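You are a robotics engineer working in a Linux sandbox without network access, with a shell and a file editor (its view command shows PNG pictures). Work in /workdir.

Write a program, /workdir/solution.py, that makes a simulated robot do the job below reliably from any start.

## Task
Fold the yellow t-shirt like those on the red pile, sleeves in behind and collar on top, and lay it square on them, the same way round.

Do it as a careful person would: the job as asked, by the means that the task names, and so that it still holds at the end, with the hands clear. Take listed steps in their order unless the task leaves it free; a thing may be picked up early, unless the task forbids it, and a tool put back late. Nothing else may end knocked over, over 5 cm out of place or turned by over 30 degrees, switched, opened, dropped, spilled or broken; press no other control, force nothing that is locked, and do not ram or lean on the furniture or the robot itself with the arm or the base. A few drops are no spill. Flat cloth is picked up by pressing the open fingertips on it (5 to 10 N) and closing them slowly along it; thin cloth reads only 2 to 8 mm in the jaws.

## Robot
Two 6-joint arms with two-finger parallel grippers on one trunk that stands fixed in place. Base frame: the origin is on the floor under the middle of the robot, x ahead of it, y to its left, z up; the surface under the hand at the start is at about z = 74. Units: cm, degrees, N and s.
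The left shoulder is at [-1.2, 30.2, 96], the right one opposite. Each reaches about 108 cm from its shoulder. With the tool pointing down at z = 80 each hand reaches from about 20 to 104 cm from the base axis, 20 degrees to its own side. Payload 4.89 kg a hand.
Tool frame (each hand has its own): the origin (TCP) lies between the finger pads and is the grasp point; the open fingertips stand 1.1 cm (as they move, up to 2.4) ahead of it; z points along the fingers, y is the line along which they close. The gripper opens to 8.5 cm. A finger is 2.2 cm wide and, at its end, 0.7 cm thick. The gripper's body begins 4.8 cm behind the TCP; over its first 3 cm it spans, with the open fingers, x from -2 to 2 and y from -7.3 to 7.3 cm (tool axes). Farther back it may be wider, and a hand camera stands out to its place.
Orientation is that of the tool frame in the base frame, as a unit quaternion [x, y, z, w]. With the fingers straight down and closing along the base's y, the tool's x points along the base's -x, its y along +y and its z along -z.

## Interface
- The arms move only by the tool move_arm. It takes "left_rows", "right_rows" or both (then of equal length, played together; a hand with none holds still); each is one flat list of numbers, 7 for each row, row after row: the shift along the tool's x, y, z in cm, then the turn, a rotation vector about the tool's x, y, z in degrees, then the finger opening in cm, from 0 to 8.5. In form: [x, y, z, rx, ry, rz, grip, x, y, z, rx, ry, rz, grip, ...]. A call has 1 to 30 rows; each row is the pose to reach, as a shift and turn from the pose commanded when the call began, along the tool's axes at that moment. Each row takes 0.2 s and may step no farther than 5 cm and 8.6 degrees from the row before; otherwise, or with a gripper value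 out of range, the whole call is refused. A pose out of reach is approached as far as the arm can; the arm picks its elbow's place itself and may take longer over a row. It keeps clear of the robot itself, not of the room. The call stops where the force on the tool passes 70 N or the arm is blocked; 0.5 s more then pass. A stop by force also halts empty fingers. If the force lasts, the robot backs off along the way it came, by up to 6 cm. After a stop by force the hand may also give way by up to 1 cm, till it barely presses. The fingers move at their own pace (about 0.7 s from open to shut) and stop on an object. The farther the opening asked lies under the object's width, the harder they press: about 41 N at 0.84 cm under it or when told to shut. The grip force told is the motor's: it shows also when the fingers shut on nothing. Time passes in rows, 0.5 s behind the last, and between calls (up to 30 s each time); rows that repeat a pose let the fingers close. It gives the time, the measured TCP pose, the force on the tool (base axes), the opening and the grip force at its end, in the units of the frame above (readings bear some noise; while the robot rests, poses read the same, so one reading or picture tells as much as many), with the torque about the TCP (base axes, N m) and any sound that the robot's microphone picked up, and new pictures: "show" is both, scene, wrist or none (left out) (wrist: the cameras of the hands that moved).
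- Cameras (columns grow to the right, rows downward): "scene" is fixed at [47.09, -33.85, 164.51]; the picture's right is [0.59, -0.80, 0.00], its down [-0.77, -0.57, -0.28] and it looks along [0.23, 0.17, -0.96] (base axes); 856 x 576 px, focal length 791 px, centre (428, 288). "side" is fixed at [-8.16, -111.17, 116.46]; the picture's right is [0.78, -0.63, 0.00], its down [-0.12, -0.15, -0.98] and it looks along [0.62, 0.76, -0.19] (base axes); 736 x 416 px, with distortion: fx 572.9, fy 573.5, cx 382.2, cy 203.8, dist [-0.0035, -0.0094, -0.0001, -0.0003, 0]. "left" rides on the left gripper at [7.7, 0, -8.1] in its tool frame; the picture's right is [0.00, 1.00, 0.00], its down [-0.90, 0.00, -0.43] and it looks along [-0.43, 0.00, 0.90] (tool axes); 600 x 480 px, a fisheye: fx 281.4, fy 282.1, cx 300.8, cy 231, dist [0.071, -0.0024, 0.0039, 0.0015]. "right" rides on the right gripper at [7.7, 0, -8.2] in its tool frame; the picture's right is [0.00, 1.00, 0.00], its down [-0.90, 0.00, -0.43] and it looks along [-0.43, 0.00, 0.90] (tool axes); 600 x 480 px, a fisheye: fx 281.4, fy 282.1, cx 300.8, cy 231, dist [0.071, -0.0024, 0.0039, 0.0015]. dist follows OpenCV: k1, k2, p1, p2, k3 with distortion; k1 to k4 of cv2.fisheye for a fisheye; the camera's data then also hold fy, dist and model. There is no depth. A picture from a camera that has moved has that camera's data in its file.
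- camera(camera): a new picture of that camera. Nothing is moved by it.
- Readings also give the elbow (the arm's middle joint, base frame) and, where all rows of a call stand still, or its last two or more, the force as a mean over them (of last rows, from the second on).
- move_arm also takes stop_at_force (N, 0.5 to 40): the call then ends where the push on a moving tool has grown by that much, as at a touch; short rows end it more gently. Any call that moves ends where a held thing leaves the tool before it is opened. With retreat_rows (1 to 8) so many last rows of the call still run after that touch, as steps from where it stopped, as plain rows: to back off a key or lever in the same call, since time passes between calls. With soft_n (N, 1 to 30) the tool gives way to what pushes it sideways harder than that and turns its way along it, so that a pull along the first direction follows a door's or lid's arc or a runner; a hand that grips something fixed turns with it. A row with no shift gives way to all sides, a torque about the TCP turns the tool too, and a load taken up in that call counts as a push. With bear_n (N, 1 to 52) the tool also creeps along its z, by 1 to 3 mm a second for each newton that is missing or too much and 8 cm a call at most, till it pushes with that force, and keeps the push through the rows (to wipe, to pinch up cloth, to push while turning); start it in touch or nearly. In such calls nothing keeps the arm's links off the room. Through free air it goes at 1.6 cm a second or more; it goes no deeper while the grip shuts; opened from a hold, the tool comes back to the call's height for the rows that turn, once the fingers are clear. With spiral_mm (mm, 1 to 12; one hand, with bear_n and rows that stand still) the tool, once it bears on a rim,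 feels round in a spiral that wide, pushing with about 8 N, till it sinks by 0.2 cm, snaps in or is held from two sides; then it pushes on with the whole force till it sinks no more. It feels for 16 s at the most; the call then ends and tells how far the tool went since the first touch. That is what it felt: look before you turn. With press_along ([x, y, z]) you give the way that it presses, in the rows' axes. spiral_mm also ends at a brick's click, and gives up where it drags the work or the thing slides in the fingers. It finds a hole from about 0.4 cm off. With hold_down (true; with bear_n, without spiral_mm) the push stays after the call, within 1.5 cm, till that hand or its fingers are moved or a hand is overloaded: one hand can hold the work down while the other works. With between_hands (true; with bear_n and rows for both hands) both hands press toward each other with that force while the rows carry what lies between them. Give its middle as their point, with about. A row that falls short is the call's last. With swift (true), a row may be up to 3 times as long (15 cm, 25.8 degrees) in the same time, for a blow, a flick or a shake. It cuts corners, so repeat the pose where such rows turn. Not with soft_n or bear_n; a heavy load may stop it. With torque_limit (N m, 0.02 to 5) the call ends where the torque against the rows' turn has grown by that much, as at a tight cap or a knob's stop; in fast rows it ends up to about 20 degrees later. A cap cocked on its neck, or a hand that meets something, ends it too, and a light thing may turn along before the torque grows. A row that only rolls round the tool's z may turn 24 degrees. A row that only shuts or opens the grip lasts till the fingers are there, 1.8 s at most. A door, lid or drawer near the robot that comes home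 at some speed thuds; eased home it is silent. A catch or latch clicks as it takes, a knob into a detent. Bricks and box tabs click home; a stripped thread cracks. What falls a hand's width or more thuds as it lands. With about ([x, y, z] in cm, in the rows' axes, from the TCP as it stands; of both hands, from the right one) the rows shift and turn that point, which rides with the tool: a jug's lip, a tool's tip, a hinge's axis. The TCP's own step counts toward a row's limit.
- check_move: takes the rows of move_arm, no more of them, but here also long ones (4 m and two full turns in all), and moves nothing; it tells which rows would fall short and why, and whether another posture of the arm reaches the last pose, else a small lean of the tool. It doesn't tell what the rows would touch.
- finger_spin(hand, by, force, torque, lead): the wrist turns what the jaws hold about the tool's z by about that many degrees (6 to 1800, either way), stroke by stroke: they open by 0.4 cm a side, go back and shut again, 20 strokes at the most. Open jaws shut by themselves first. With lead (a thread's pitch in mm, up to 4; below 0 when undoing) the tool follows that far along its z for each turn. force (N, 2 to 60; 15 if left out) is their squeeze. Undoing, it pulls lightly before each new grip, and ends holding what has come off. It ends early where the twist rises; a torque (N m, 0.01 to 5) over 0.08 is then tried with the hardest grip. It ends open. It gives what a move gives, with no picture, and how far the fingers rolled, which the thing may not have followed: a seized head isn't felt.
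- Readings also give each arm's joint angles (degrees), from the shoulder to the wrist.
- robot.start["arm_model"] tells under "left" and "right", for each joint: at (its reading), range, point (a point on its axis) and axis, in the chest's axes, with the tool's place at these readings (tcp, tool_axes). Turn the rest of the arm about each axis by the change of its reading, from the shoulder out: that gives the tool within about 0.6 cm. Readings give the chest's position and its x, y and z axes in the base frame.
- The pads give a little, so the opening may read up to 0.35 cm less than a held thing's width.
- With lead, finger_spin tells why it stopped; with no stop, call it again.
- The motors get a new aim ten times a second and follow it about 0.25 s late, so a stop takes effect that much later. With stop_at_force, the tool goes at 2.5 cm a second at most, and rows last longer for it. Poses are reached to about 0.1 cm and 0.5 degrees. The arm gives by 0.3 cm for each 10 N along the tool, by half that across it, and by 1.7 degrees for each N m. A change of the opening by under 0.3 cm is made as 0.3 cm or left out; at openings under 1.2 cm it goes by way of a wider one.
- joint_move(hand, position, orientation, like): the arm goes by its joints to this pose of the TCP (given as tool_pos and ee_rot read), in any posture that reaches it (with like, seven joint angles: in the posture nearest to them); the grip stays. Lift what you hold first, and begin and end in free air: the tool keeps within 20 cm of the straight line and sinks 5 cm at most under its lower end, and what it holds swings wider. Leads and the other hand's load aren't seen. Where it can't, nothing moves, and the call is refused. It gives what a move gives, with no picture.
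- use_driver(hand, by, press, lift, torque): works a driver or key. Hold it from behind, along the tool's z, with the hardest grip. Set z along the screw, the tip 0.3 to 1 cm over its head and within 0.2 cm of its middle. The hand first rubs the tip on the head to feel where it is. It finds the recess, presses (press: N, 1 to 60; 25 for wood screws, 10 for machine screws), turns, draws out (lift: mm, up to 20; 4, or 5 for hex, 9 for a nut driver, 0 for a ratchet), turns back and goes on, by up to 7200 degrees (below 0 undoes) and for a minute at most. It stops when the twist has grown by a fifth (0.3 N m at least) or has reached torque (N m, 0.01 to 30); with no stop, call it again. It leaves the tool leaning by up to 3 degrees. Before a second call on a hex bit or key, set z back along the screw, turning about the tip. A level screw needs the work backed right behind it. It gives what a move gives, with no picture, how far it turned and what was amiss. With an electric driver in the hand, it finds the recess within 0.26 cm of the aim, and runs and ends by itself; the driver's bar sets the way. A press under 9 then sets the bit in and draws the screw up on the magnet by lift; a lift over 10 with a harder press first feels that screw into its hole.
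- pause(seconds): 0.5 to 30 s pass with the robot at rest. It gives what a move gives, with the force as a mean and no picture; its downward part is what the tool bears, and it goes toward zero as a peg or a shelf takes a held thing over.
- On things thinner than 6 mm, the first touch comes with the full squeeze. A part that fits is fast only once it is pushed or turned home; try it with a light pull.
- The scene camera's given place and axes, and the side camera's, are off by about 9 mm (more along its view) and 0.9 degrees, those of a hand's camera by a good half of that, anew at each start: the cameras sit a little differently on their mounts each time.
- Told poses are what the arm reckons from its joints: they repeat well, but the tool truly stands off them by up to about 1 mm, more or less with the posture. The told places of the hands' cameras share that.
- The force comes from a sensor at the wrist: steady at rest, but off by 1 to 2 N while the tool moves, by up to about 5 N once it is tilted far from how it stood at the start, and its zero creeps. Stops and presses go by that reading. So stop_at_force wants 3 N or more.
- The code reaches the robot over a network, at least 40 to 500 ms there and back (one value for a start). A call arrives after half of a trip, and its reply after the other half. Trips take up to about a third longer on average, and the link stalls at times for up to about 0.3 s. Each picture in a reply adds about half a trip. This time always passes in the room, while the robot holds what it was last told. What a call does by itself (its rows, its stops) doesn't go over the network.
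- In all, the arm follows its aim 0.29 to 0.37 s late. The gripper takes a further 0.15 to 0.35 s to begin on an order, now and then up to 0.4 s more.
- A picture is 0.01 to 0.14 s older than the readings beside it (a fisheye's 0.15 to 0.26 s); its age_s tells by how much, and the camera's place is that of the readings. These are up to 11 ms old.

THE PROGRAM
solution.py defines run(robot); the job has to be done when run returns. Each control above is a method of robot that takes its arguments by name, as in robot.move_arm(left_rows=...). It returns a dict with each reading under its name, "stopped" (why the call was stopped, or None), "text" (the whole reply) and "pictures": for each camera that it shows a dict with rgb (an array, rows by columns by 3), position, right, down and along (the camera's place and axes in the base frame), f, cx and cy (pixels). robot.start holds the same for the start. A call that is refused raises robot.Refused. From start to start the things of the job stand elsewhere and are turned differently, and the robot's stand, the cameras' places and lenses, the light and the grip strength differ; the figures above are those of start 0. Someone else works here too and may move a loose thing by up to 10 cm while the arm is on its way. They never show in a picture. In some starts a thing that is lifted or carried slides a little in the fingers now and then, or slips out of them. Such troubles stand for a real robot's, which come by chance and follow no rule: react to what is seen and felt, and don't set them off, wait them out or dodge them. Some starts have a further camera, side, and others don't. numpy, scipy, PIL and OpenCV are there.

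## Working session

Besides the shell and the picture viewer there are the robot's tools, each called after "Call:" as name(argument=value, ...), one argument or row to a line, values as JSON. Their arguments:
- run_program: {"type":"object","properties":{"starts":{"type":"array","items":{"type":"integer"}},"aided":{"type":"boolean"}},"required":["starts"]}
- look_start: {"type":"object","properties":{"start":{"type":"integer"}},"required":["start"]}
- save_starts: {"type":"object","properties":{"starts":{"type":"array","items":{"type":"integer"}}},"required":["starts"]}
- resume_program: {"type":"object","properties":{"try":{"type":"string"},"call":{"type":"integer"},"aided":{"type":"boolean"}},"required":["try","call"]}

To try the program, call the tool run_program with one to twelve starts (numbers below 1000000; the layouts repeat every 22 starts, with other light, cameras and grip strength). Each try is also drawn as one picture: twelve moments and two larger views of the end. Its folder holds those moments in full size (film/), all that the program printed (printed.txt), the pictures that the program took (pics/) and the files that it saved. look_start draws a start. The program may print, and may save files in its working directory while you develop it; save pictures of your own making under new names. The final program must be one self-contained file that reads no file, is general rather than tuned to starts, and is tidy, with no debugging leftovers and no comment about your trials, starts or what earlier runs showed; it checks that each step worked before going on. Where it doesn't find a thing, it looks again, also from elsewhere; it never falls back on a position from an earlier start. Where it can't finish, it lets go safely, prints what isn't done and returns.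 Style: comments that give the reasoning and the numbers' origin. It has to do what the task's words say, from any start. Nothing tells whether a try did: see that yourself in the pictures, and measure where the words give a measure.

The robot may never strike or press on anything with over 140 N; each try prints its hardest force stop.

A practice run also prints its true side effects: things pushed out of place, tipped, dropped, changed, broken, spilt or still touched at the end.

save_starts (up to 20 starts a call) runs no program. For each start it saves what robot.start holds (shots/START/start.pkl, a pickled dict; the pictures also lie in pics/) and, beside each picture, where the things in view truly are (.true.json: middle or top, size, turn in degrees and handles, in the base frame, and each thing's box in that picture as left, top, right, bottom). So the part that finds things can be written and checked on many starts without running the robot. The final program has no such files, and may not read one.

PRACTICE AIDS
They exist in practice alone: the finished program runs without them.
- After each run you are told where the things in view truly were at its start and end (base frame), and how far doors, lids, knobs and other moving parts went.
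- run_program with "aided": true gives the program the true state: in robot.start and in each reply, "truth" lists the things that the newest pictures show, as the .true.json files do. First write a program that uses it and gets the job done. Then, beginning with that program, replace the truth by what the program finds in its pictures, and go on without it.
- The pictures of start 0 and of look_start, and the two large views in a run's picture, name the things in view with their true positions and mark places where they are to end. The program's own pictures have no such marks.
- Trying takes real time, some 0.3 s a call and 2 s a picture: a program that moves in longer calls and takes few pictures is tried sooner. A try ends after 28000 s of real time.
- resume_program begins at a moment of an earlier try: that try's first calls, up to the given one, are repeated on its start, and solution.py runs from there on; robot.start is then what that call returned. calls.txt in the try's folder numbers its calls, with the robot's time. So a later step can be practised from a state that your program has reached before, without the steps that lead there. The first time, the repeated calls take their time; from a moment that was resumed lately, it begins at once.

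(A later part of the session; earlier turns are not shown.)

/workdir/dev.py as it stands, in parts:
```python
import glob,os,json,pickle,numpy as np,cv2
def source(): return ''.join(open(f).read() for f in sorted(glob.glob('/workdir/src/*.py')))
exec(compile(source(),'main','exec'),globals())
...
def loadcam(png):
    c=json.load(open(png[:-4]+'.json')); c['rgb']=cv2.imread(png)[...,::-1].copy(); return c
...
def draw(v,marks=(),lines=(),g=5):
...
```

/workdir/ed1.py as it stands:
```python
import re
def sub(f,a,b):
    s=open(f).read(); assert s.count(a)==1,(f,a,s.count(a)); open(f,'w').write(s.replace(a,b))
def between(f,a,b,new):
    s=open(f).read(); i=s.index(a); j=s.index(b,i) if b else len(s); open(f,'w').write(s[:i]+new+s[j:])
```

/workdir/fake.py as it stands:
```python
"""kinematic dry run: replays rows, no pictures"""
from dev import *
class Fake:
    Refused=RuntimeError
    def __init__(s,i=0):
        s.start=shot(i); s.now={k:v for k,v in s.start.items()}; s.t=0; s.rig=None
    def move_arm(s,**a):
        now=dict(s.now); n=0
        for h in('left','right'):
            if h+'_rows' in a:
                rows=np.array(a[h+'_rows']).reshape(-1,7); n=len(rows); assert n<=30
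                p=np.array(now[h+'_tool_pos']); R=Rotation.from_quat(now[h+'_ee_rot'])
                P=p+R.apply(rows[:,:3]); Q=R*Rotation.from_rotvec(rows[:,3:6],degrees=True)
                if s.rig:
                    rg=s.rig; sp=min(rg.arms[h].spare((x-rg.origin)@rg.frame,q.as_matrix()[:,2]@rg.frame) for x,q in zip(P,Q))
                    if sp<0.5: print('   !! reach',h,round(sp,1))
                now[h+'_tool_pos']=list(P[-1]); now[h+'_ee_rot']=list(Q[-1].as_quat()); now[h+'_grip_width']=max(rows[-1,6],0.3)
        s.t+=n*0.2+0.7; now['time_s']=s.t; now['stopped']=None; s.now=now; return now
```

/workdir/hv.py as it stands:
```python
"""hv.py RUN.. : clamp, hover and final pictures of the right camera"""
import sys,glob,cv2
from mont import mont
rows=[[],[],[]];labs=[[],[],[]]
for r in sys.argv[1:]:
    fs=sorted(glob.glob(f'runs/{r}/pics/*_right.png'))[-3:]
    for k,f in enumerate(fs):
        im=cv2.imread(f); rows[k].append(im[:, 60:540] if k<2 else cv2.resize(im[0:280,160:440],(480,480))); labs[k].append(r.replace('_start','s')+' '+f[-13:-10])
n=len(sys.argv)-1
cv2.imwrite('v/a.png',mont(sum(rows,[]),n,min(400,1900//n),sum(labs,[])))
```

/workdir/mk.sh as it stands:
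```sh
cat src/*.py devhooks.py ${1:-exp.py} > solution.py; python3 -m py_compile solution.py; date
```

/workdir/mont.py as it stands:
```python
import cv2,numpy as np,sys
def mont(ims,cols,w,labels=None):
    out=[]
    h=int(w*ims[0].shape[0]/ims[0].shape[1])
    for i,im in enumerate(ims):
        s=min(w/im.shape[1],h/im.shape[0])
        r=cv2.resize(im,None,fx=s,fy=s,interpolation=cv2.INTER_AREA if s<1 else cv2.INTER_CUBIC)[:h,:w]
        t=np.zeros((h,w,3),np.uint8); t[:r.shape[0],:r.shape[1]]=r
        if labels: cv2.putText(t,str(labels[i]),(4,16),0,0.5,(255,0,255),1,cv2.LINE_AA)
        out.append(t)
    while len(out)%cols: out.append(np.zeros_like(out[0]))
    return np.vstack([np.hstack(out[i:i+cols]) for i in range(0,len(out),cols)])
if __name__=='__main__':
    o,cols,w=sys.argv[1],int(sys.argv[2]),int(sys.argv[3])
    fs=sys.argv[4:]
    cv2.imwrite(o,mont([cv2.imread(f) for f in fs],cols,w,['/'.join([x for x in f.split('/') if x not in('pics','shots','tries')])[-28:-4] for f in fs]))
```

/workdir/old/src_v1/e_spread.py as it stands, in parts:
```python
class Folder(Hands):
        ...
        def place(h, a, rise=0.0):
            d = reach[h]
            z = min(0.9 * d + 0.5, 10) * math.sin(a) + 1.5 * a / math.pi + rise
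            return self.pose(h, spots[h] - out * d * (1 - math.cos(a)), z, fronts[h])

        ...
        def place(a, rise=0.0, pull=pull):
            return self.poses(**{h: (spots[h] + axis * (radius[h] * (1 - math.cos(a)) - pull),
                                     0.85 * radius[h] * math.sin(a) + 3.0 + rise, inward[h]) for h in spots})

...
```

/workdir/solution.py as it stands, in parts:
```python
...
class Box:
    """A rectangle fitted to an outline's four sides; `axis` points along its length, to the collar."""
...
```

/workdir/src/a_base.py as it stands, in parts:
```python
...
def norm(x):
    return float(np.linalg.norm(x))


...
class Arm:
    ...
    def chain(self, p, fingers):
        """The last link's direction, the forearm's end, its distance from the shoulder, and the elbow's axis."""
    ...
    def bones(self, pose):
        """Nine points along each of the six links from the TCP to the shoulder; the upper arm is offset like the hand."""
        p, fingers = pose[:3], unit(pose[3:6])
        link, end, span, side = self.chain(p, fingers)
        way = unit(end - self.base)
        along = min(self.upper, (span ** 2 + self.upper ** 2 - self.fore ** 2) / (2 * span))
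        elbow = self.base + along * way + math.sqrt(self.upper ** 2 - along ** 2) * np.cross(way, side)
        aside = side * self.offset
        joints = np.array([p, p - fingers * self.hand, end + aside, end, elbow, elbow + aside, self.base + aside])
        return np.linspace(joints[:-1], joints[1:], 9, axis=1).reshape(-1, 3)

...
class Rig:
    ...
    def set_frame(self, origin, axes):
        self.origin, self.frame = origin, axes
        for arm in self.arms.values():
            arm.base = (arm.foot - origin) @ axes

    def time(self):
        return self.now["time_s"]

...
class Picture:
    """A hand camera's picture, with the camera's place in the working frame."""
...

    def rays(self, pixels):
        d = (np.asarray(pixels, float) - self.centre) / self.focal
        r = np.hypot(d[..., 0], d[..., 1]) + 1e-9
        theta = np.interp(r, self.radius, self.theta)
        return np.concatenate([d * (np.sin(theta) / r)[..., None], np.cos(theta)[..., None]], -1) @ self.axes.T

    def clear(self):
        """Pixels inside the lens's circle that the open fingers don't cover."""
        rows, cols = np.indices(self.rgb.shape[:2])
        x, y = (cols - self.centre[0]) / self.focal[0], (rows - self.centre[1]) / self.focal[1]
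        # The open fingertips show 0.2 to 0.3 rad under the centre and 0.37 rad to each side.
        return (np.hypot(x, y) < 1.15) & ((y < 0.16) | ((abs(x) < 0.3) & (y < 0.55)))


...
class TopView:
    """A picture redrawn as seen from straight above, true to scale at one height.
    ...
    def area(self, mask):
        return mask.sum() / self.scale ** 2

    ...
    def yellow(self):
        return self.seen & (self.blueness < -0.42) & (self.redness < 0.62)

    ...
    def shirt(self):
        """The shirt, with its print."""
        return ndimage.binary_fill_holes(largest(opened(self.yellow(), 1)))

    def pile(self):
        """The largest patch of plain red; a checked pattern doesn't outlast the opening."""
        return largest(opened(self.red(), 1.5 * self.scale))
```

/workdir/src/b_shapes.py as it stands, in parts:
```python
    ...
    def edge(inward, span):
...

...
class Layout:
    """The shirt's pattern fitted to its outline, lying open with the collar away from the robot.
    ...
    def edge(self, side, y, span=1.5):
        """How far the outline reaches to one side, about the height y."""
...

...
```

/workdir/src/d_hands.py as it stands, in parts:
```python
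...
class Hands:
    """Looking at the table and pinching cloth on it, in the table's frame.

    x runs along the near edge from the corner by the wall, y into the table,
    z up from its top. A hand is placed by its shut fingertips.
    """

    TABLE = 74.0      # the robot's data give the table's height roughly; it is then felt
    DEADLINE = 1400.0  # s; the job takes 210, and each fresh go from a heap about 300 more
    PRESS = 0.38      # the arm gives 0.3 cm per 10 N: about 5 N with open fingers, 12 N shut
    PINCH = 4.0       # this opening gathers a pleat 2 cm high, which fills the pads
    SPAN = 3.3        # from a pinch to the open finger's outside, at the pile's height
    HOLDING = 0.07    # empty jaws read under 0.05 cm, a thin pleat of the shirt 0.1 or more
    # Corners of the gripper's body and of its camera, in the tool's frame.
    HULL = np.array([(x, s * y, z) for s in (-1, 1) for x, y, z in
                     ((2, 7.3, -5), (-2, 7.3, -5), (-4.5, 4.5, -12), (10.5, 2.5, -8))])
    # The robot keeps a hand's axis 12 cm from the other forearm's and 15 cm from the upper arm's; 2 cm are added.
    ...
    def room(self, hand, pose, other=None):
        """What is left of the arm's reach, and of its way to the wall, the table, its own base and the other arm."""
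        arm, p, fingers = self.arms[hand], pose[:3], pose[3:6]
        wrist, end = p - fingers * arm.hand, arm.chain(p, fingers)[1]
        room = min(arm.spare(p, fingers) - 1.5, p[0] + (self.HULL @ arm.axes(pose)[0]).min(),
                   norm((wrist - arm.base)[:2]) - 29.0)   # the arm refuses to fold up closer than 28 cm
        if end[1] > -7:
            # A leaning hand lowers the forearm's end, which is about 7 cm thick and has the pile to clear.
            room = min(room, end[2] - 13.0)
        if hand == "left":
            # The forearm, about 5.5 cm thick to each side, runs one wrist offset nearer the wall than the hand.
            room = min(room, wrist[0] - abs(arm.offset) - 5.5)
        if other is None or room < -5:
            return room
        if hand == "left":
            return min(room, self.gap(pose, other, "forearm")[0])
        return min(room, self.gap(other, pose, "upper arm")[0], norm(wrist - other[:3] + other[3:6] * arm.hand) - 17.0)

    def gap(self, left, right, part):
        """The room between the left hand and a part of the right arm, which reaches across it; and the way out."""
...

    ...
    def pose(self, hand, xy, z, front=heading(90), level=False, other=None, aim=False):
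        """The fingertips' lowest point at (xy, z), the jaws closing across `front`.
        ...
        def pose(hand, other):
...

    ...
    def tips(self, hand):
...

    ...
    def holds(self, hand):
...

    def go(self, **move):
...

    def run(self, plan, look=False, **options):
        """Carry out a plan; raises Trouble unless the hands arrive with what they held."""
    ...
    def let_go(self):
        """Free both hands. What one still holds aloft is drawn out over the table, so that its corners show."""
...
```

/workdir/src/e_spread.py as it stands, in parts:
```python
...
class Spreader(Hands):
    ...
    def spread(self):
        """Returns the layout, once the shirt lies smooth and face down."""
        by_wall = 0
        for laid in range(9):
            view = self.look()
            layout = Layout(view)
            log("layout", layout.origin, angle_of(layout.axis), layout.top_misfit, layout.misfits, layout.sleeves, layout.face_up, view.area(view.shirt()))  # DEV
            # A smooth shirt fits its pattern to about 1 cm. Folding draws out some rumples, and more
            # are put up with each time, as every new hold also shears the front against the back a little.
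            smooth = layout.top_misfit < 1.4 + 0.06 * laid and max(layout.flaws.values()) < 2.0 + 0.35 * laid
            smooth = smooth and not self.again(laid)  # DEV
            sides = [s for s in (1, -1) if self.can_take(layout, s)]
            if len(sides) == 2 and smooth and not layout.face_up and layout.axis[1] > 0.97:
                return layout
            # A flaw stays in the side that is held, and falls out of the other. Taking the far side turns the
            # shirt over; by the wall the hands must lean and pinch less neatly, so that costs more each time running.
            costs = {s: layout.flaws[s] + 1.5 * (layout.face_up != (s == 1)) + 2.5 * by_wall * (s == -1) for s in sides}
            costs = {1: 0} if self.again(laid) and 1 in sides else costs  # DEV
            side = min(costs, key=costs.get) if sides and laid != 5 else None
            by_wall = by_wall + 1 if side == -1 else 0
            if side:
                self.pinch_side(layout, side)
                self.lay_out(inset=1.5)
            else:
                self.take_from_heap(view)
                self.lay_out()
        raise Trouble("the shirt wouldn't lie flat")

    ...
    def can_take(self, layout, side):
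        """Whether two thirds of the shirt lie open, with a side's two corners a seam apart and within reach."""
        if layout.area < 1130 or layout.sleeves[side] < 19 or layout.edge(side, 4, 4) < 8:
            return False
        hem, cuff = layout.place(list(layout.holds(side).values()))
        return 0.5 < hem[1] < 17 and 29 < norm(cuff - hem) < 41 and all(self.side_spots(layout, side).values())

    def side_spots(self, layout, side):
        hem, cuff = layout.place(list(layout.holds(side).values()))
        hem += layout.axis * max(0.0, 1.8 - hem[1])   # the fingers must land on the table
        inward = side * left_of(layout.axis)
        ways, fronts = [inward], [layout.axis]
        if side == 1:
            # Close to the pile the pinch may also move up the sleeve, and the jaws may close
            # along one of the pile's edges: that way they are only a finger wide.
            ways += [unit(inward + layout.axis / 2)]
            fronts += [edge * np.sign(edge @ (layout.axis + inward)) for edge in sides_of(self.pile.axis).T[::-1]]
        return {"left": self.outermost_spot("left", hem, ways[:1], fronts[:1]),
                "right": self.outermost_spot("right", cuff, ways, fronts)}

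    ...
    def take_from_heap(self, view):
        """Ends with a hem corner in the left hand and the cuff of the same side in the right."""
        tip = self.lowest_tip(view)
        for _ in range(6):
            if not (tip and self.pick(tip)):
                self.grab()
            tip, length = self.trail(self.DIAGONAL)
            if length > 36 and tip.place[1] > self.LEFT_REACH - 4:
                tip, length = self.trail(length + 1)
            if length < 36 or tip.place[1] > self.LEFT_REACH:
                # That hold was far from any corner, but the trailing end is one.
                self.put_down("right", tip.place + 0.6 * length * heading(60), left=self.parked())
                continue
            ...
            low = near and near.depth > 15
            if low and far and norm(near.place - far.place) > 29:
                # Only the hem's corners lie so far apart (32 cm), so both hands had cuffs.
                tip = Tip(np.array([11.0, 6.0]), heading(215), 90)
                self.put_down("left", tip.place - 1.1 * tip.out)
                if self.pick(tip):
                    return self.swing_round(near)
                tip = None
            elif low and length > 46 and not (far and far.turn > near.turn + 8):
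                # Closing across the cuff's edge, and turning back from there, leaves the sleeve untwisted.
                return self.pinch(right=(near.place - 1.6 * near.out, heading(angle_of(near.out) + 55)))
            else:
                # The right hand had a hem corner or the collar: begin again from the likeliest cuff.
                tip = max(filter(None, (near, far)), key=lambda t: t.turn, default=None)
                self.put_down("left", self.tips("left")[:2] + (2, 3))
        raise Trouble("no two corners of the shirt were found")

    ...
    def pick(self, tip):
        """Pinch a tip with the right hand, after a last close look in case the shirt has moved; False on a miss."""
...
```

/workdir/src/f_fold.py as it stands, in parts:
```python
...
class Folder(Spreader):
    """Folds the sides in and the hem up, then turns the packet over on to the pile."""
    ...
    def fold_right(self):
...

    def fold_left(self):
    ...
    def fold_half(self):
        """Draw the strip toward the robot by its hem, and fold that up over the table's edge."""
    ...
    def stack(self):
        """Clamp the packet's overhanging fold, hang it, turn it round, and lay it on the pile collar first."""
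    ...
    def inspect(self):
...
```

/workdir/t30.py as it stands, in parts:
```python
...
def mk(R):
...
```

```bash
cd /workdir; cp -r src old/src_069; cat > e.py <<'EOF'
from ed1 import sub, between
A,D,E,F='src/a_base.py','src/d_hands.py','src/e_spread.py','src/f_fold.py'
between(E,'''            # A flaw stays in the side that is held''','''            costs = {s:''','''            # A flaw stays in the side that is held, and falls out of the other. Taking the far side turns the
            # shirt over. By the wall the hands must lean and pinch less neatly, so that costs more each time
            # running; and a pleat across the shirt, which shortens it by 4 cm or more, would only be held fast.
            if -1 in sides and (by_wall == 3 or layout.flaws[-1] > 4.2):
                sides.remove(-1)
''')
between(E,'''        if layout.area < 1130''','''    def side_spots''','''        pleat = min(*layout.misfits.values(), 7)   # so much of the length may be hidden on both sides
        if layout.area < 1130 or layout.sleeves[side] < 19 or layout.edge(side, 4, 4 + pleat) < 8:
            return False
        hem, cuff = layout.place(list(layout.holds(side).values()))
        return 0.5 < hem[1] < 17 and 30 - pleat < norm(cuff - hem) < 41 and all(self.side_spots(layout, side).values())

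''')
sub(E,'''        for _ in range(6):
            if not (tip and self.pick(tip)):''','''        for attempt in range(6):
            if not (tip and self.pick(tip)):''')
sub(E,'''            elif low and length > 46 and not''','''            elif low and length > self.DIAGONAL - 4 - attempt and not''')
sub(E,'''                # The right hand had a hem corner or the collar: begin again from the likeliest cuff.
''','''                # The right hand had a hem corner or the collar, or the short way between the hands
                # shows that one of them missed its corner: begin again from the likeliest cuff.
''')
EOF
python3 e.py; cat > t37.py <<'EOF'
from t30 import *
import dev
dev.log=lambda *a:None
ims=[];lab=[]
for R in ('069_start276','068_start256','068_start217','067_start212'):
    f,z=mk(R); print(R)
    for p in sorted(glob.glob(f'runs/{R}/pics/*_right.png'))[7:]:
        pic=Picture(loadcam(p),z['o'],z['f'])
        if pic.place[2]<57: continue
        v=TopView(pic,(-4,-8),(100,64),0.3,5.0)
        if v.area(v.shirt())<1130: continue
        L=Layout(v)
        if L.sleeves[1]<12: continue
        can=[s for s in (1,-1) if f.can_take(L,s)]
        h=L.place(list(L.holds(1).values()))
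        print(' ',p[-13:-10],{s:round(float(x),1) for s,x in L.flaws.items()},L.face_up,round(v.area(v.shirt()&~v.yellow()),1),can,round(norm(h[0]-h[1]),1))
        if min(L.flaws.values())>4:
            ims.append(draw(v,marks=h if 1 in can else [],g=10)[40:340,:360]); lab.append(R[-3:]+' '+p[-13:-10])
cv2.imwrite('v/a.png',mont(ims,7,270,lab))
EOF
python3 t37.py
```

```text
069_start276
  045 {-1: 5.8, 1: 5.8} False 0.0 [1, -1] 34.5
  054 {-1: 6.0, 1: 7.3} False 0.0 [1, -1] 31.0
  061 {-1: 5.2, 1: 7.1} False 0.0 [1, -1] 29.3
  068 {-1: 3.0, 1: 7.3} False 1.5 [-1] 17.1
  075 {-1: 6.8, 1: 10.1} True 14.7 [1, -1] 26.2
  076 {-1: 7.0, 1: 10.1} True 15.1 [1, -1] 26.0
  077 {-1: 6.6, 1: 10.0} True 14.8 [1, -1] 26.3
  094 {-1: 8.4, 1: 13.5} True 32.0 [1, -1] 26.3
  100 {-1: 7.7, 1: 10.0} False 7.9 [1, -1] 29.6
  107 {-1: 8.2, 1: 11.2} False 1.6 [1, -1] 26.1
  114 {-1: 9.1, 1: 11.5} False 0.8 [1, -1] 25.5
  121 {-1: 8.4, 1: 11.0} False 1.4 [1, -1] 26.8
  127 {-1: 8.6, 1: 11.3} False 1.3 [1, -1] 26.5
  133 {-1: 7.3, 1: 10.6} False 1.3 [1, -1] 26.7
  139 {-1: 6.5, 1: 8.8} False 1.4 [1, -1] 25.4
  145 {-1: 5.8, 1: 7.9} False 1.6 [1, -1] 26.9
  146 {-1: 5.8, 1: 8.0} False 2.1 [1, -1] 26.7
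  147 {-1: 5.7, 1: 8.0} False 1.3 [1, -1] 26.7
068_start256
  046 {-1: 3.0, 1: 3.9} False 0.0 [1, -1] 33.0
  054 {-1: 7.3, 1: 8.5} False 0.0 [1, -1] 34.7
  061 {-1: 6.3, 1: 10.1} True 31.8 [1, -1] 30.9
  068 {-1: 5.8, 1: 8.0} True 31.9 [1, -1] 34.1
  075 {-1: 4.3, 1: 8.2} False 0.0 [-1] 21.6
  076 {-1: 4.3, 1: 8.2} False 0.0 [-1] 21.9
  077 {-1: 4.1, 1: 8.1} False 0.0 [-1] 21.7
  112 {-1: 4.0, 1: 6.5} False 0.0 [1, -1] 27.3
  118 {-1: 9.7, 1: 10.4} False 0.0 [1, -1] 30.4
  124 {-1: 7.7, 1: 9.1} False 0.0 [1, -1] 26.7
  131 {-1: 6.0, 1: 8.0} False 0.0 [1, -1] 26.9
  137 {-1: 7.0, 1: 8.9} False 0.0 [1, -1] 23.7
  143 {-1: 8.6, 1: 10.8} False 0.0 [-1] 19.4
  149 {-1: 8.5, 1: 10.3} False 0.0 [-1] 22.3
  155 {-1: 6.0, 1: 7.1} False 0.0 [1, -1] 29.8
  161 {-1: 7.0, 1: 7.1} True 32.6 [1, -1] 35.4
  162 {-1: 7.1, 1: 7.1} True 32.6 [1, -1] 35.2
  163 {-1: 7.1, 1: 7.2} True 33.9 [1, -1] 35.3
068_start217
  047 {-1: 1.3, 1: 5.0} False 0.0 [1, -1] 30.0
  056 {-1: 6.8, 1: 7.5} False 0.0 [1, -1] 34.9
  063 {-1: 5.3, 1: 7.0} True 33.7 [1, -1] 34.7
  070 {-1: 5.4, 1: 6.6} True 34.5 [1, -1] 36.4
  077 {-1: 2.6, 1: 5.7} False 0.0 [1, -1] 27.5
  078 {-1: 2.6, 1: 5.6} False 0.0 [1, -1] 27.5
  079 {-1: 2.6, 1: 5.7} False 0.0 [-1] 27.3
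  113 {-1: 3.1, 1: 5.7} False 0.0 [1, -1] 27.2
  120 {-1: 3.5, 1: 3.9} False 0.0 [1, -1] 31.3
067_start212
  046 {-1: 2.7, 1: 4.1} False 0.0 [1, -1] 34.8
  055 {-1: 1.6, 1: 3.3} False 0.0 [1, -1] 36.4
  062 {-1: 1.8, 1: 4.5} False 0.0 [1, -1] 33.6
  069 {-1: 2.2, 1: 4.5} False 0.0 [1, -1] 34.6
  076 {-1: 1.8, 1: 2.9} False 0.0 [1, -1] 33.9
  080 {-1: 1.9, 1: 3.1} False 0.0 [1, -1] 33.3
  087 {-1: 1.3, 1: 2.3} False 0.0 [1, -1] 34.6
  094 {-1: 5.1, 1: 5.8} False 0.0 [1, -1] 34.4
  101 {-1: 2.2, 1: 3.9} True 28.9 [1, -1] 30.0
  105 {-1: 2.2, 1: 4.7} True 29.2 [1, -1] 29.8
  108 {-1: 2.2, 1: 4.6} True 27.6 [1, -1] 29.8
  118 {-1: 2.4, 1: 5.3} True 26.0 [1, -1] 29.5
  126 {-1: 2.8, 1: 5.9} True 24.8 [1, -1] 29.3
```

View /workdir/v/a.png

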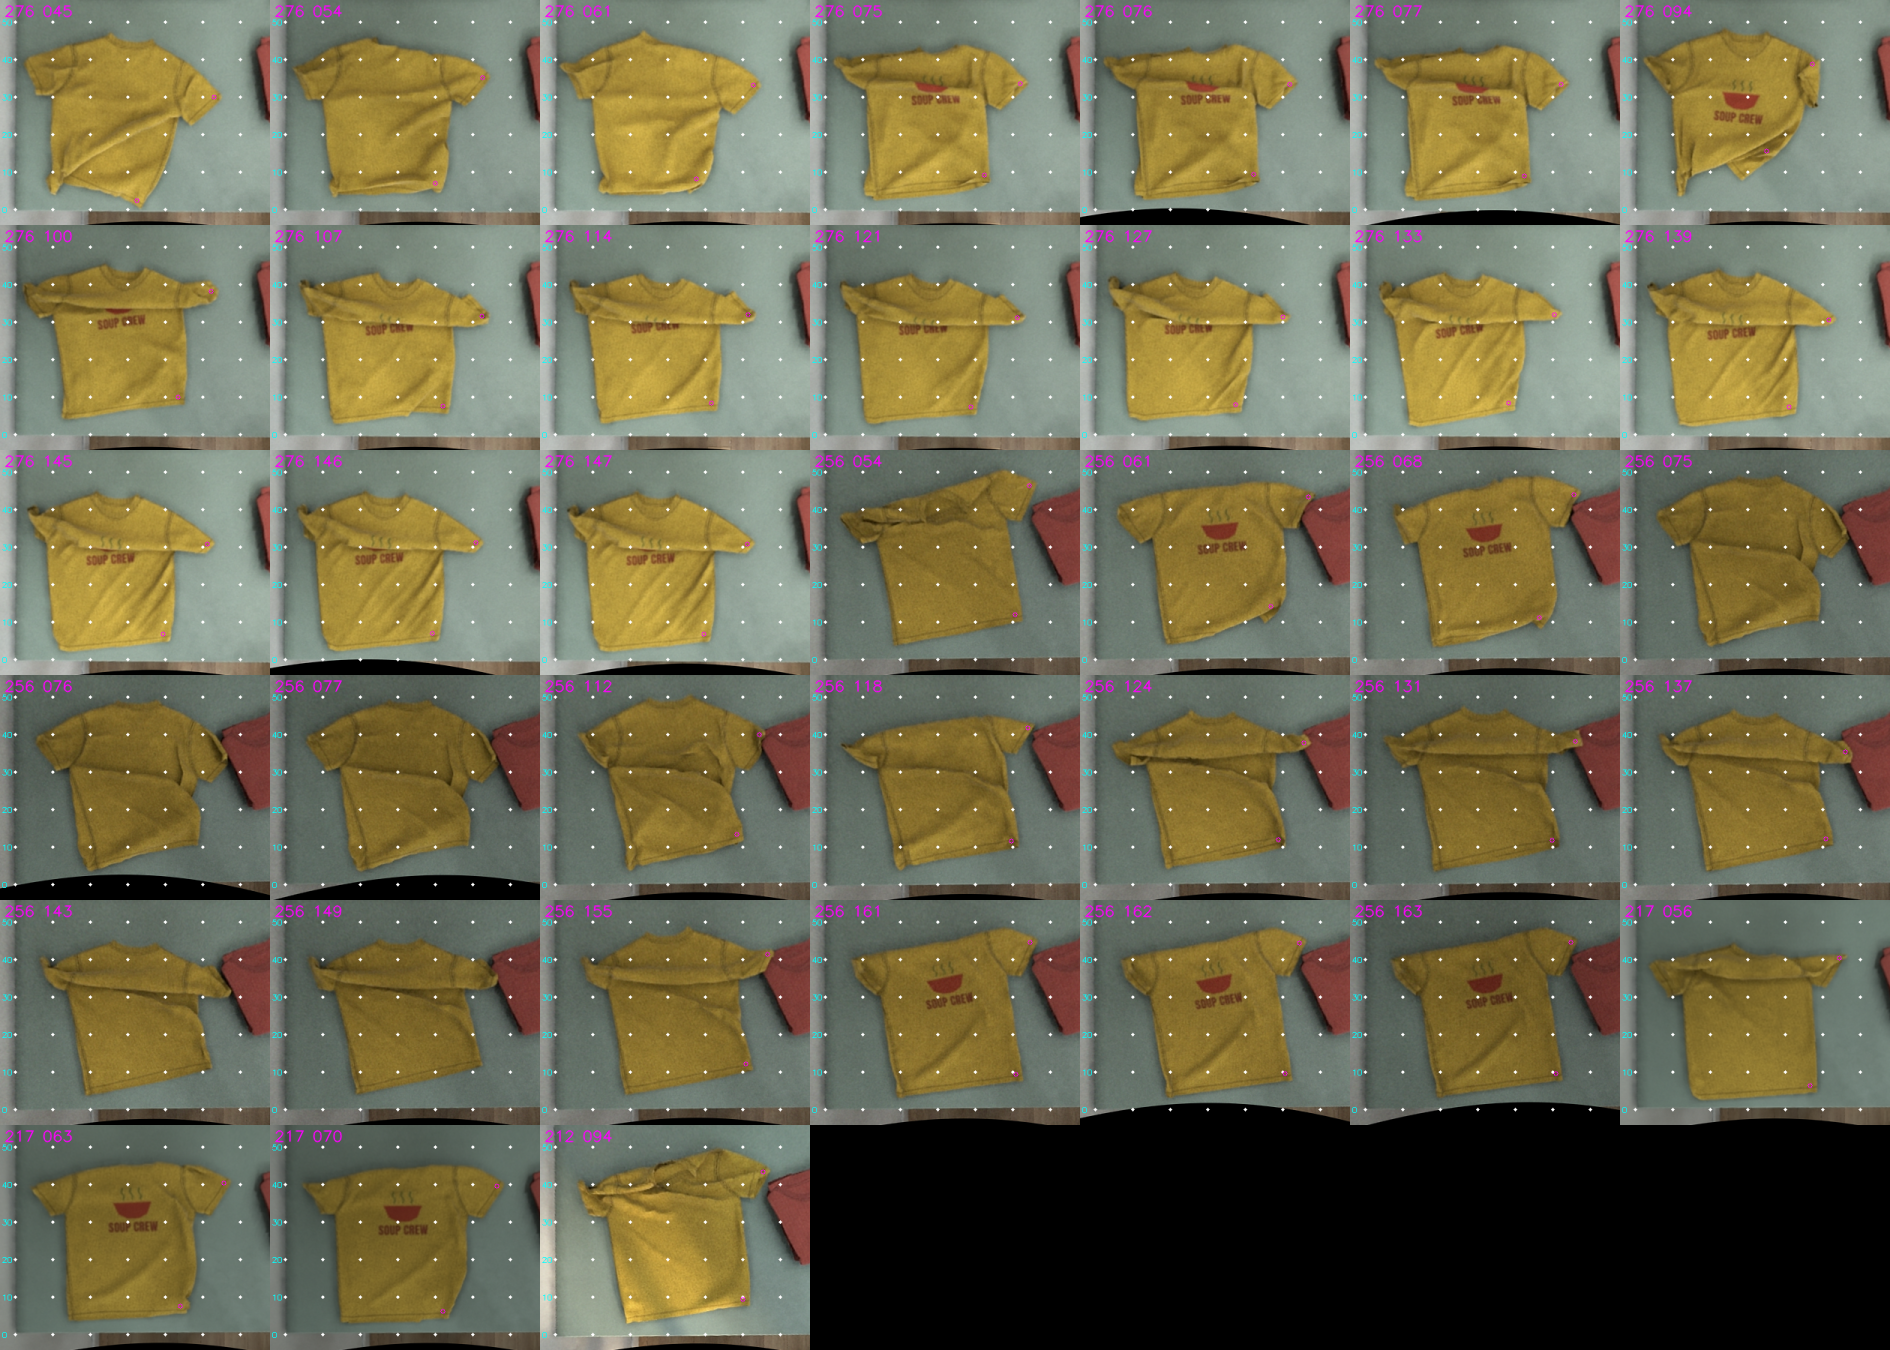

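```bash
cd /workdir; cat > e.py <<'EOF'
from ed1 import sub, between
A,D,E,F='src/a_base.py','src/d_hands.py','src/e_spread.py','src/f_fold.py'
sub(E,'layout.edge(side, 4, 4 + pleat) < 8','layout.edge(side, 4, 4 + pleat / 2) < 8')
sub(D,'''    DEADLINE = 1400.0  # s; the job takes 210, and each fresh go from a heap about 300 more''','''    DEADLINE = 560.0  # s; the moves add up to about 220, and each fresh go from a heap to about 250 more''')
sub(D,'''        if other is None or room < -5:
''','''        if other is None:
''')
EOF
python3 e.py
cat > head.txt <<'EOF'
"""Fold the yellow t-shirt like those on the red pile, and lay it square on them.

1. Find the table and the pile with the right hand's camera, and feel their heights.
2. Hang the shirt from corner after corner until the hands hold a hem corner and the
   cuff of one side; lay it down on its face, and again until it is smooth.
3. Fold both sides in to the pile's width, then the hem up to the pile's length.
4. Clamp the fold where it overhangs the table's edge, and turn the packet over on to
   the pile: the sleeves end behind, and the collar on top at the pile's collar end.
5. Measure the result, and begin again from step 2 if it isn't neat.

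Lengths are in cm, angles in degrees, forces in N and times in s.
"""
EOF
cat > clean.py <<'EOF'
import glob,re
s=open('head.txt').read()+''.join(open(f).read() for f in sorted(glob.glob('src/*.py')))
s=''.join(l for l in s.splitlines(True) if not l.rstrip().endswith('# DEV'))
s=re.sub(r'\n\n\n(    def )',r'\n\n\1',s)
s=re.sub(r'\n{4,}','\n\n\n',s).rstrip()+'\n'
open('solution.py','w').write(s)
EOF
python3 clean.py; python3 -m py_compile solution.py; grep -n "DEV\|log(\|show(\|note(\|again(\|open(" solution.py; wc solution.py
python3 - <<'EOF'
import ast,builtins,symtable
src=open('/workdir/solution.py').read()
top=symtable.symtable(src,'s','exec'); defined={s.get_name() for s in top.get_symbols() if s.is_assigned() or s.is_imported() or s.is_namespace()}
used=set()
def walk(t):
    for s in t.get_symbols():
        if s.is_global() and s.is_referenced():
            used.add(s.get_name())
            if s.get_name() not in defined and not hasattr(builtins,s.get_name()): print('UNDEFINED',s.get_name(),t.get_name())
        if t.get_type()=='function' and s.is_local() and s.is_assigned() and not s.is_referenced() and s.get_name()!='_' and not any(s.get_name() in [x.get_name() for x in c.get_symbols()] for c in t.get_children()): print('unused local',s.get_name(),t.get_name())
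    for c in t.get_children(): walk(c)
walk(top); print('unused globals',defined-used)
tree=ast.parse(src); attrs={n.attr for n in ast.walk(tree) if isinstance(n,ast.Attribute) and isinstance(n.ctx,ast.Load)}
for c in tree.body:
    if isinstance(c,ast.ClassDef):
        for n in c.body:
            names=[n.name] if isinstance(n,ast.FunctionDef) else [x.id for t in getattr(n,'targets',[]) for x in ast.walk(t) if isinstance(x,ast.Name)]
            for x in names:
                if x not in attrs and x!='__init__': print('unused member',c.name,x)
EOF
cat t15.py | head -30; python3 t37.py | grep "094\|107\|124"
```

```text
375:    Colours are told by log(red/green) and log(blue/green), less the table's,
389:        r, g, b = cv2.split(np.log(cv2.GaussianBlur(self.rgb.astype(np.float32), (0, 0), 0.8) + 2))
434:        return np.log(self.rgb[..., :2].astype(np.float32).sum(2) + 4)
523:    logs = [np.log(cv2.GaussianBlur(p.rgb.astype(np.float32), (0, 0), 1.0) + 2) for p in (first, second)]
647:    light = np.log(cv2.GaussianBlur(view.rgb[..., 0].astype(np.float32), (0, 0), 0.12 * view.scale) + 2)
 1468  9866 77420 solution.py
unused local link bones
unused local chest __init__
unused local axes __init__
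unused local i go
unused local arm _count
unused local i run
unused local run spaced
unused local poses poses
unused local inside close_tip
unused local extra fold_left
unused local taken fold_side
unused local swung fold_side
unused globals {'run'}
unused member Picture rays
from fake import *
import time
r=Fake(1); f=Folder(r); r.rig=f.rig
z=pickle.load(open('runs/042_start67/state.pkl','rb')); f.rig.set_frame(z['o'],z['f']); f.pile_top=z['top']
f.pile=Box.__new__(Box); f.pile.__dict__.update(z['pile'])
def pic(run,n): f.rig.picture=lambda h: Picture(loadcam(f'runs/{run}/pics/{n:03d}_right.png'),z['o'],z['f'])
R='042_start67'
pic(R,45); t=time.process_time(); f.fold_right(); print('cpu',time.process_time()-t)
pic(R,51); f.fold_left()
pic(R,56); f.fold_half()
pic(R,66); f.measure_pile=lambda xy:None; f.stack()
pic(R,76); t=time.process_time()
try: f.inspect()
except Spoilt as e: print(e)
print('cpu',time.process_time()-t)
print(f.lowest_tip(f.look())); f.feel=lambda xy,z:print('feel',xy,z) or 5.; f.grab()
pic('045_start67',82); f.inspect()
  094 {-1: 8.4, 1: 13.5} True 32.0 [-1] 26.3
  107 {-1: 8.2, 1: 11.2} False 1.6 [1, -1] 26.1
  124 {-1: 7.7, 1: 9.1} False 0.0 [1, -1] 26.7
  094 {-1: 5.1, 1: 5.8} False 0.0 [1, -1] 34.4
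```

```bash
cd /workdir; cat > e.py <<'EOF'
from ed1 import sub, between
A,D,E,F='src/a_base.py','src/d_hands.py','src/e_spread.py','src/f_fold.py'
between(A,'    def rays(self','    def clear(self)','')
sub(A,'        link, end, span, side = self.chain(p, fingers)','        _, end, span, side = self.chain(p, fingers)')
EOF
python3 e.py; python3 clean.py; cat > t38.py <<'EOF'
import dev, pickle, glob, numpy as np
from fake import Fake
import solution as S
def mk(R):
    s=int(R.split('start')[1]); r=Fake(s%22); f=S.Folder(r); r.rig=f.rig
    z=pickle.load(open(f'runs/{R}/state.pkl','rb')); f.rig.set_frame(z['o'],z['f']); f.pile_top=z['top']
    f.pile=S.Box.__new__(S.Box); f.pile.__dict__.update(z['pile']); return f,z
def pic(f,z,R,n):
    p=glob.glob(f'runs/{R}/pics/{n:03d}_*.png')[0]; f.rig.picture=lambda h: S.Picture(dev.loadcam(p),z['o'],z['f'])
R='042_start67'; f,z=mk(R)
pic(f,z,R,45); f.fold_right(); pic(f,z,R,51); f.fold_left(); pic(f,z,R,56); f.fold_half()
pic(f,z,R,66); f.measure_pile=lambda xy:None; f.stack(); pic(f,z,'045_start67',82); f.inspect(); print('chain ok',f.rig.time())
R='069_start276'; f,z=mk(R); pic(f,z,R,107); calls=[]
ps=f.pinch_side; f.pinch_side=lambda l,s,*a:(calls.append(s),ps(l,s,*a))[1]; f.take_from_heap=lambda v:calls.append('heap')
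try: f.spread()
except S.Trouble as e: print(e,calls)
# blocked arms
R='068_start217'; f,z=mk(R)
f.run(f.go(left=f.pose('left',(22.8,4.7),8.6),right=f.pose('right',(12.3,36.1),8.9,level=True),grip=3.0)); print(f.gap(f.rig.pose('left'),f.rig.pose('right'),'forearm')); f.let_go(); print(f.tips('left'),f.tips('right'),f.rig.grip)
R='068_start210'; f,z=mk(R)
f.run(f.go(left=f.pose('left',(55.7,12.3),43),right=f.pose('right',(65.5,44.7),54),grip=0.0)); print(f.gap(f.rig.pose('left'),f.rig.pose('right'),'upper arm')); f.let_go(); print(f.tips('left'),f.tips('right'),f.rig.grip)
# heap path on a recorded try's pictures
R='069_start279'; f,z=mk(R); fs=sorted(glob.glob(f'runs/{R}/pics/*_*.png'))
print([x.split('/')[-1][:-4] for x in fs if 'scene' not in x and 'side' not in x][8:22])
EOF
python3 t38.py
```

```text
taking the shirt elsewhere: a corner of the shirt is no longer where it was
Traceback (most recent call last):
  File "/workdir/t38.py", line 11, in <module>
    pic(f,z,R,45); f.fold_right(); pic(f,z,R,51); f.fold_left(); pic(f,z,R,56); f.fold_half()
                   ~~~~~~~~~~~~^^
  File "/workdir/solution.py", line 1253, in fold_right
    layout = self.spread()
  File "/workdir/solution.py", line 1025, in spread
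    self.take_from_heap(view)
    ~~~~~~~~~~~~~~~~~~~^^^^^^
  File "/workdir/solution.py", line 1071, in take_from_heap
    self.grab()
    ~~~~~~~~~^^
  File "/workdir/solution.py", line 1162, in grab
    floor = self.feel(xy, 2 + self.pile_top * (self.pile.beyond(xy) < 0))
  File "/workdir/solution.py", line 863, in feel
    raise Trouble("the fingers met nothing where the pictures show a surface")
solution.Trouble: the fingers met nothing where the pictures show a surface
```

```bash
cd /workdir; python3 t15.py 2>&1 | grep -v "^   " | cut -c1-200 | head -12; ls runs/042_start67/pics/04[3-6]_*png; sed -i 's/p=glob.glob(f.runs\/{R}\/pics\/{n:03d}_\*.png.)\[0\]/p=f"runs\/{R}\/pics\/{n:03d}_right.png"/' t38.py; python3 t38.py
```

```text
follow [461.4  450.62] [ 0.5  -0.75]
layout [27.07  2.15] 88.81202297494423 0.767480040402743 {-1: np.float64(1.7503740335560751), 1: np.float64(2.155548750674369)} {-1: np.float64(25.629429665420783), 1: np.float64(25.417116532310075)} 
shift [ 0. -0.  0.]
follow [461.4  450.62] [ 0.5  -0.75]
layout [27.07  2.15] 88.81202297494423 0.767480040402743 {-1: np.float64(1.7503740335560751), 1: np.float64(2.155548750674369)} {-1: np.float64(25.629429665420783), 1: np.float64(25.417116532310075)} 
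fold {'left': (array([41.91,  3.54]), array([0.02, 1.  ])), 'right': (array([51.78, 35.24]), array([0.02, 1.  ]))} {'left': np.float64(6.557212657606811), 'right': np.float64(13.42432918991689)} {'lef
cpu 2.233982959
follow [464.65 449.75] [ 0.5 -0.5]
layout [34.13  1.31] 88.72816148473932 {-1: np.float64(0.4581405464541069)} {-1: np.float64(25.528334461913644)} {'left': np.float64(9.809917403794486), 'right': np.float64(10.05042265636887)} {'left'
fold {'left': (array([19.18,  3.22]), array([0.02, 1.  ])), 'right': (array([10.83, 37.84]), array([0.02, 1.  ]))} {'left': np.float64(6.113913083632703), 'right': np.float64(12.588881091816596)} {'le
follow [463.77 449.5 ] [ 0.5  -0.75]
strip [33.97 24.78] 88.04981725447531 18.835951006214252 47.187870420705494 0.8121702311410459 -1.857110213160328
runs/042_start67/pics/045_left.png
runs/042_start67/pics/045_right.png
chain ok 98.7
the shirt wouldn't lie flat [1, 1, 1, 1, 1, 'heap', 1, 1, 1]
(np.float64(-2.6174749871411915), array([ 0.34, -0.91, -0.22]))
[25.6  -2.79 17.32] [12.3  36.1  18.69] {'left': 2.5, 'right': 2.5}
(np.float64(-2.3753176268756295), array([-0.95,  0.32, -0.04]))
[ 36. -34.  26.] [18.  10.  11.6] {'left': 2.5, 'right': 2.5}
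['020_right', '022_left', '022_right', '023_right', '025_right', '026_left', '026_right', '032_left', '032_right', '039_right', '047_left', '047_right', '054_left', '054_right']
```

Call:
run_program(
  starts=[298,289,290,302,303,304,292,296],
)

```text
start 298: the program ran to its end; ended at 212 s after 53 calls; force stops 0; side effects: none; picture: runs/070_start298/film.png
truly, at the start (base frame, cm): yellow t-shirt middle [66.1, -39.2, 76.6], its own corners (two of the hem, then the upper outer ends) [[60.1, -39.3, 74.6], [64.3, -35.9, 74.2], [65.7, -42.7, 74.1], [71.3, -25.6, 74.7]], the middle of its top edge [71.2, -37.1, 74.2], 20% lying open; folded red t-shirt middle [50.7, -80.0, 77.1], turned -130.0 degrees; folded red t-shirt middle [51.5, -81.2, 75.0], turned -132.0 degrees
truly, at the end (base frame, cm): yellow t-shirt middle [50.4, -79.4, 80.0], its own corners (two of the hem, then the upper outer ends) [[61.8, -85.4, 78.4], [55.7, -90.0, 79.0], [52.2, -78.8, 80.5], [49.7, -83.7, 81.2]], the middle of its top edge [57.6, -87.6, 81.3], 24% lying open; folded red t-shirt middle [50.7, -80.0, 77.1], turned -130.0 degrees; folded red t-shirt middle [51.5, -81.2, 75.0], turned -132.0 degrees; checked napkin middle [69.1, -102.7, 75.5], its own corners [[69.9, -97.9, 74.1], [78.4, -98.7, 74.1], [79.0, -109.5, 74.1], [55.6, -102.4, 74.1]], 33% lying open
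The yellow shirt lies folded on the pile.

start 289: the program ran to its end; ended at 597 s after 148 calls; force stops 0; side effects: none; picture: runs/070_start289/film.png
truly, at the start (base frame, cm): yellow t-shirt middle [76.5, -38.4, 76.6], its own corners (two of the hem, then the upper outer ends) [[70.5, -38.6, 74.6], [74.6, -35.2, 74.2], [76.2, -41.9, 74.1], [81.6, -24.7, 74.7]], the middle of its top edge [81.6, -36.3, 74.2], 20% lying open; folded red t-shirt middle [54.9, -69.7, 77.1], turned -135.0 degrees; folded red t-shirt middle [55.0, -70.9, 75.0], turned -138.0 degrees
truly, at the end (base frame, cm): yellow t-shirt middle [82.4, -37.7, 74.6], its own corners (two of the hem, then the upper outer ends) [[75.5, -11.9, 74.5], [59.3, -28.0, 74.2], [68.9, -63.9, 74.4], [107.3, -29.4, 76.0]], the middle of its top edge [95.0, -52.5, 74.2], 85% lying open; table caddy leaflet middle [104.6, -73.4, 87.3], turned -135.0 degrees
trying again: the shirt is on the pile, but not neat, for a part that sticks out and its corners and creases and a hidden front and its collar
Not done: the yellow shirt doesn't lie neatly folded on the pile, as too much time has gone

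start 290: the program ran to its end; ended at 215 s after 53 calls; force stops 0; side effects: none; picture: runs/070_start290/film.png
truly, at the start (base frame, cm): yellow t-shirt middle [74.4, -39.2, 76.6], its own corners (two of the hem, then the upper outer ends) [[68.4, -39.4, 74.6], [72.6, -35.9, 74.2], [74.1, -42.7, 74.1], [79.6, -25.5, 74.7]], the middle of its top edge [79.5, -37.1, 74.2], 20% lying open; folded red t-shirt middle [49.4, -72.0, 77.1], turned -164.0 degrees; folded red t-shirt middle [49.3, -72.8, 75.0], turned -167.0 degrees
truly, at the end (base frame, cm): yellow t-shirt middle [48.6, -71.1, 80.1], its own corners (two of the hem, then the upper outer ends) [[54.4, -82.6, 78.6], [46.9, -83.7, 78.9], [50.9, -70.4, 80.1], [46.6, -73.5, 80.9]], the middle of its top edge [51.2, -81.4, 79.3], 24% lying open; folded red t-shirt middle [49.4, -72.0, 77.1], turned -164.0 degrees; folded red t-shirt middle [49.3, -72.8, 75.0], turned -167.0 degrees
The yellow shirt lies folded on the pile.

start 302: the program ran to its end; ended at 206 s after 52 calls; force stops 0; side effects: none; picture: runs/070_start302/film.png
truly, at the start (base frame, cm): yellow t-shirt middle [79.9, -38.7, 76.6], its own corners (two of the hem, then the upper outer ends) [[74.1, -37.3, 74.6], [79.0, -35.1, 74.2], [78.7, -42.0, 74.1], [88.4, -26.9, 74.7]], the middle of its top edge [85.4, -38.0, 74.2], 20% lying open; folded red t-shirt middle [49.9, -71.3, 77.1], turned -107.0 degrees; folded red t-shirt middle [50.6, -72.3, 75.0], turned -110.0 degrees
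truly, at the end (base frame, cm): yellow t-shirt middle [48.2, -71.3, 79.9], its own corners (two of the hem, then the upper outer ends) [[60.5, -72.7, 78.8], [59.2, -80.9, 78.8], [49.7, -68.9, 81.2], [48.1, -73.5, 79.9]], the middle of its top edge [59.6, -75.3, 79.9], 26% lying open; folded red t-shirt middle [49.8, -71.3, 77.1], turned -107.0 degrees; folded red t-shirt middle [50.6, -72.3, 75.0], turned -110.0 degrees
The yellow shirt lies folded on the pile.

start 303: the program ran to its end; ended at 616 s after 133 calls; force stops 0; side effects: none; picture: runs/070_start303/film.png
truly, at the start (base frame, cm): yellow t-shirt middle [74.4, -40.6, 76.6], its own corners (two of the hem, then the upper outer ends) [[69.2, -37.8, 74.6], [74.5, -36.9, 74.2], [72.4, -43.5, 74.1], [85.8, -31.5, 74.7]], the middle of its top edge [79.9, -41.4, 74.2], 20% lying open; folded red t-shirt middle [43.7, -70.4, 77.1], turned -116.0 degrees; folded red t-shirt middle [44.8, -71.2, 75.0], turned -119.0 degrees
truly, at the end (base frame, cm): yellow t-shirt middle [43.9, -70.1, 80.2], its own corners (two of the hem, then the upper outer ends) [[57.7, -66.3, 77.4], [49.4, -81.9, 78.6], [44.1, -68.9, 79.8], [43.0, -71.5, 79.8]], the middle of its top edge [52.9, -72.7, 78.7], 24% lying open; folded red t-shirt middle [43.7, -70.4, 77.1], turned -116.0 degrees; folded red t-shirt middle [44.8, -71.2, 75.0], turned -119.0 degrees
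trying again: the shirt is on the pile, but not neat, for its corners
The yellow shirt lies folded on the pile.

start 304: the program ran to its end; ended at 215 s after 53 calls; force stops 0; side effects: none; picture: runs/070_start304/film.png
truly, at the start (base frame, cm): yellow t-shirt middle [74.4, -37.1, 76.6], its own corners (two of the hem, then the upper outer ends) [[69.3, -34.0, 74.6], [74.6, -33.4, 74.2], [72.3, -39.9, 74.1], [86.1, -28.4, 74.7]], the middle of its top edge [79.8, -38.1, 74.2], 20% lying open; folded red t-shirt middle [45.4, -68.5, 77.1], turned -134.0 degrees; folded red t-shirt middle [45.5, -69.7, 75.0], turned -136.0 degrees
truly, at the end (base frame, cm): yellow t-shirt middle [44.1, -68.0, 79.8], its own corners (two of the hem, then the upper outer ends) [[56.9, -73.5, 78.5], [52.0, -75.6, 79.2], [47.8, -67.4, 81.1], [41.9, -70.6, 79.9]], the middle of its top edge [52.7, -77.2, 78.9], 25% lying open; folded red t-shirt middle [45.4, -68.5, 77.1], turned -134.0 degrees; folded red t-shirt middle [45.5, -69.7, 75.0], turned -136.0 degrees
The yellow shirt lies folded on the pile.

start 292: the program ran to its end; ended at 224 s after 53 calls; force stops 0; side effects: none; picture: runs/070_start292/film.png
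truly, at the start (base frame, cm): yellow t-shirt middle [68.6, -36.1, 76.6], its own corners (two of the hem, then the upper outer ends) [[62.9, -34.4, 74.6], [67.9, -32.4, 74.2], [67.2, -39.3, 74.1], [77.7, -24.7, 74.8]], the middle of its top edge [74.1, -35.7, 74.2], 20% lying open; folded red t-shirt middle [55.0, -69.9, 77.1], turned -141.0 degrees; folded red t-shirt middle [54.6, -71.5, 75.0], turned -143.0 degrees
truly, at the end (base frame, cm): yellow t-shirt middle [53.9, -69.7, 80.2], its own corners (two of the hem, then the upper outer ends) [[62.1, -77.8, 78.9], [56.5, -83.2, 79.0], [56.6, -68.6, 79.8], [53.1, -71.3, 80.7]], the middle of its top edge [60.2, -78.9, 80.0], 23% lying open; folded red t-shirt middle [55.0, -69.9, 77.1], turned -141.0 degrees; folded red t-shirt middle [54.6, -71.5, 75.0], turned -143.0 degrees; checked napkin middle [72.6, -99.1, 75.5], its own corners [[73.4, -94.4, 74.1], [81.9, -95.2, 74.1], [82.6, -106.0, 74.1], [59.1, -98.8, 74.1]], 33% lying open
The yellow shirt lies folded on the pile.

start 296: the program ran to its end; ended at 514 s after 123 calls; force stops 0; side effects: none; picture: runs/070_start296/film.png
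truly, at the start (base frame, cm): yellow t-shirt middle [80.7, -33.9, 76.6], its own corners (two of the hem, then the upper outer ends) [[76.5, -29.6, 74.6], [81.9, -30.3, 74.2], [77.9, -36.0, 74.1], [94.2, -28.4, 74.7]], the middle of its top edge [85.7, -36.2, 74.2], 21% lying open; folded red t-shirt middle [53.1, -63.3, 77.1], turned -165.0 degrees; folded red t-shirt middle [53.0, -64.1, 75.0], turned -168.0 degrees
truly, at the end (base frame, cm): yellow t-shirt middle [52.6, -62.4, 79.9], its own corners (two of the hem, then the upper outer ends) [[59.0, -74.3, 78.0], [48.8, -75.0, 78.3], [55.7, -64.5, 80.0], [49.8, -65.0, 80.8]], the middle of its top edge [54.9, -73.4, 79.8], 27% lying open; folded red t-shirt middle [53.1, -63.3, 77.1], turned -165.0 degrees; folded red t-shirt middle [53.0, -64.1, 75.0], turned -168.0 degrees
trying again: the shirt is on the pile, but not neat, for its corners and creases
The yellow shirt lies folded on the pile.
```

```bash
cd /workdir; cp solution.py old/solution_070.py; cp -r src old/src_070; python3 hv.py 070_start298 070_start290 070_start302 070_start303 070_start304 070_start292 070_start296; cp v/a.png v/b.png; cat > t39.py <<'EOF'
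import glob,cv2,sys
from mont import mont
ims=[];lab=[]
for R in ('070_start289','070_start303','070_start296'):
    fs=sorted(glob.glob(f'runs/{R}/pics/*_right.png'))
    fs=[f for f in fs if 44<=int(f[-13:-10])<=100][:14]
    for k in range(14):
        f=fs[min(k,len(fs)-1)]; ims.append(cv2.imread(f)[0:400,60:540]); lab.append(R[-3:]+' '+f[-13:-10])
cv2.imwrite('v/a.png',mont(ims,7,275,lab))
EOF
python3 t39.py
```

```text
(no output)
```

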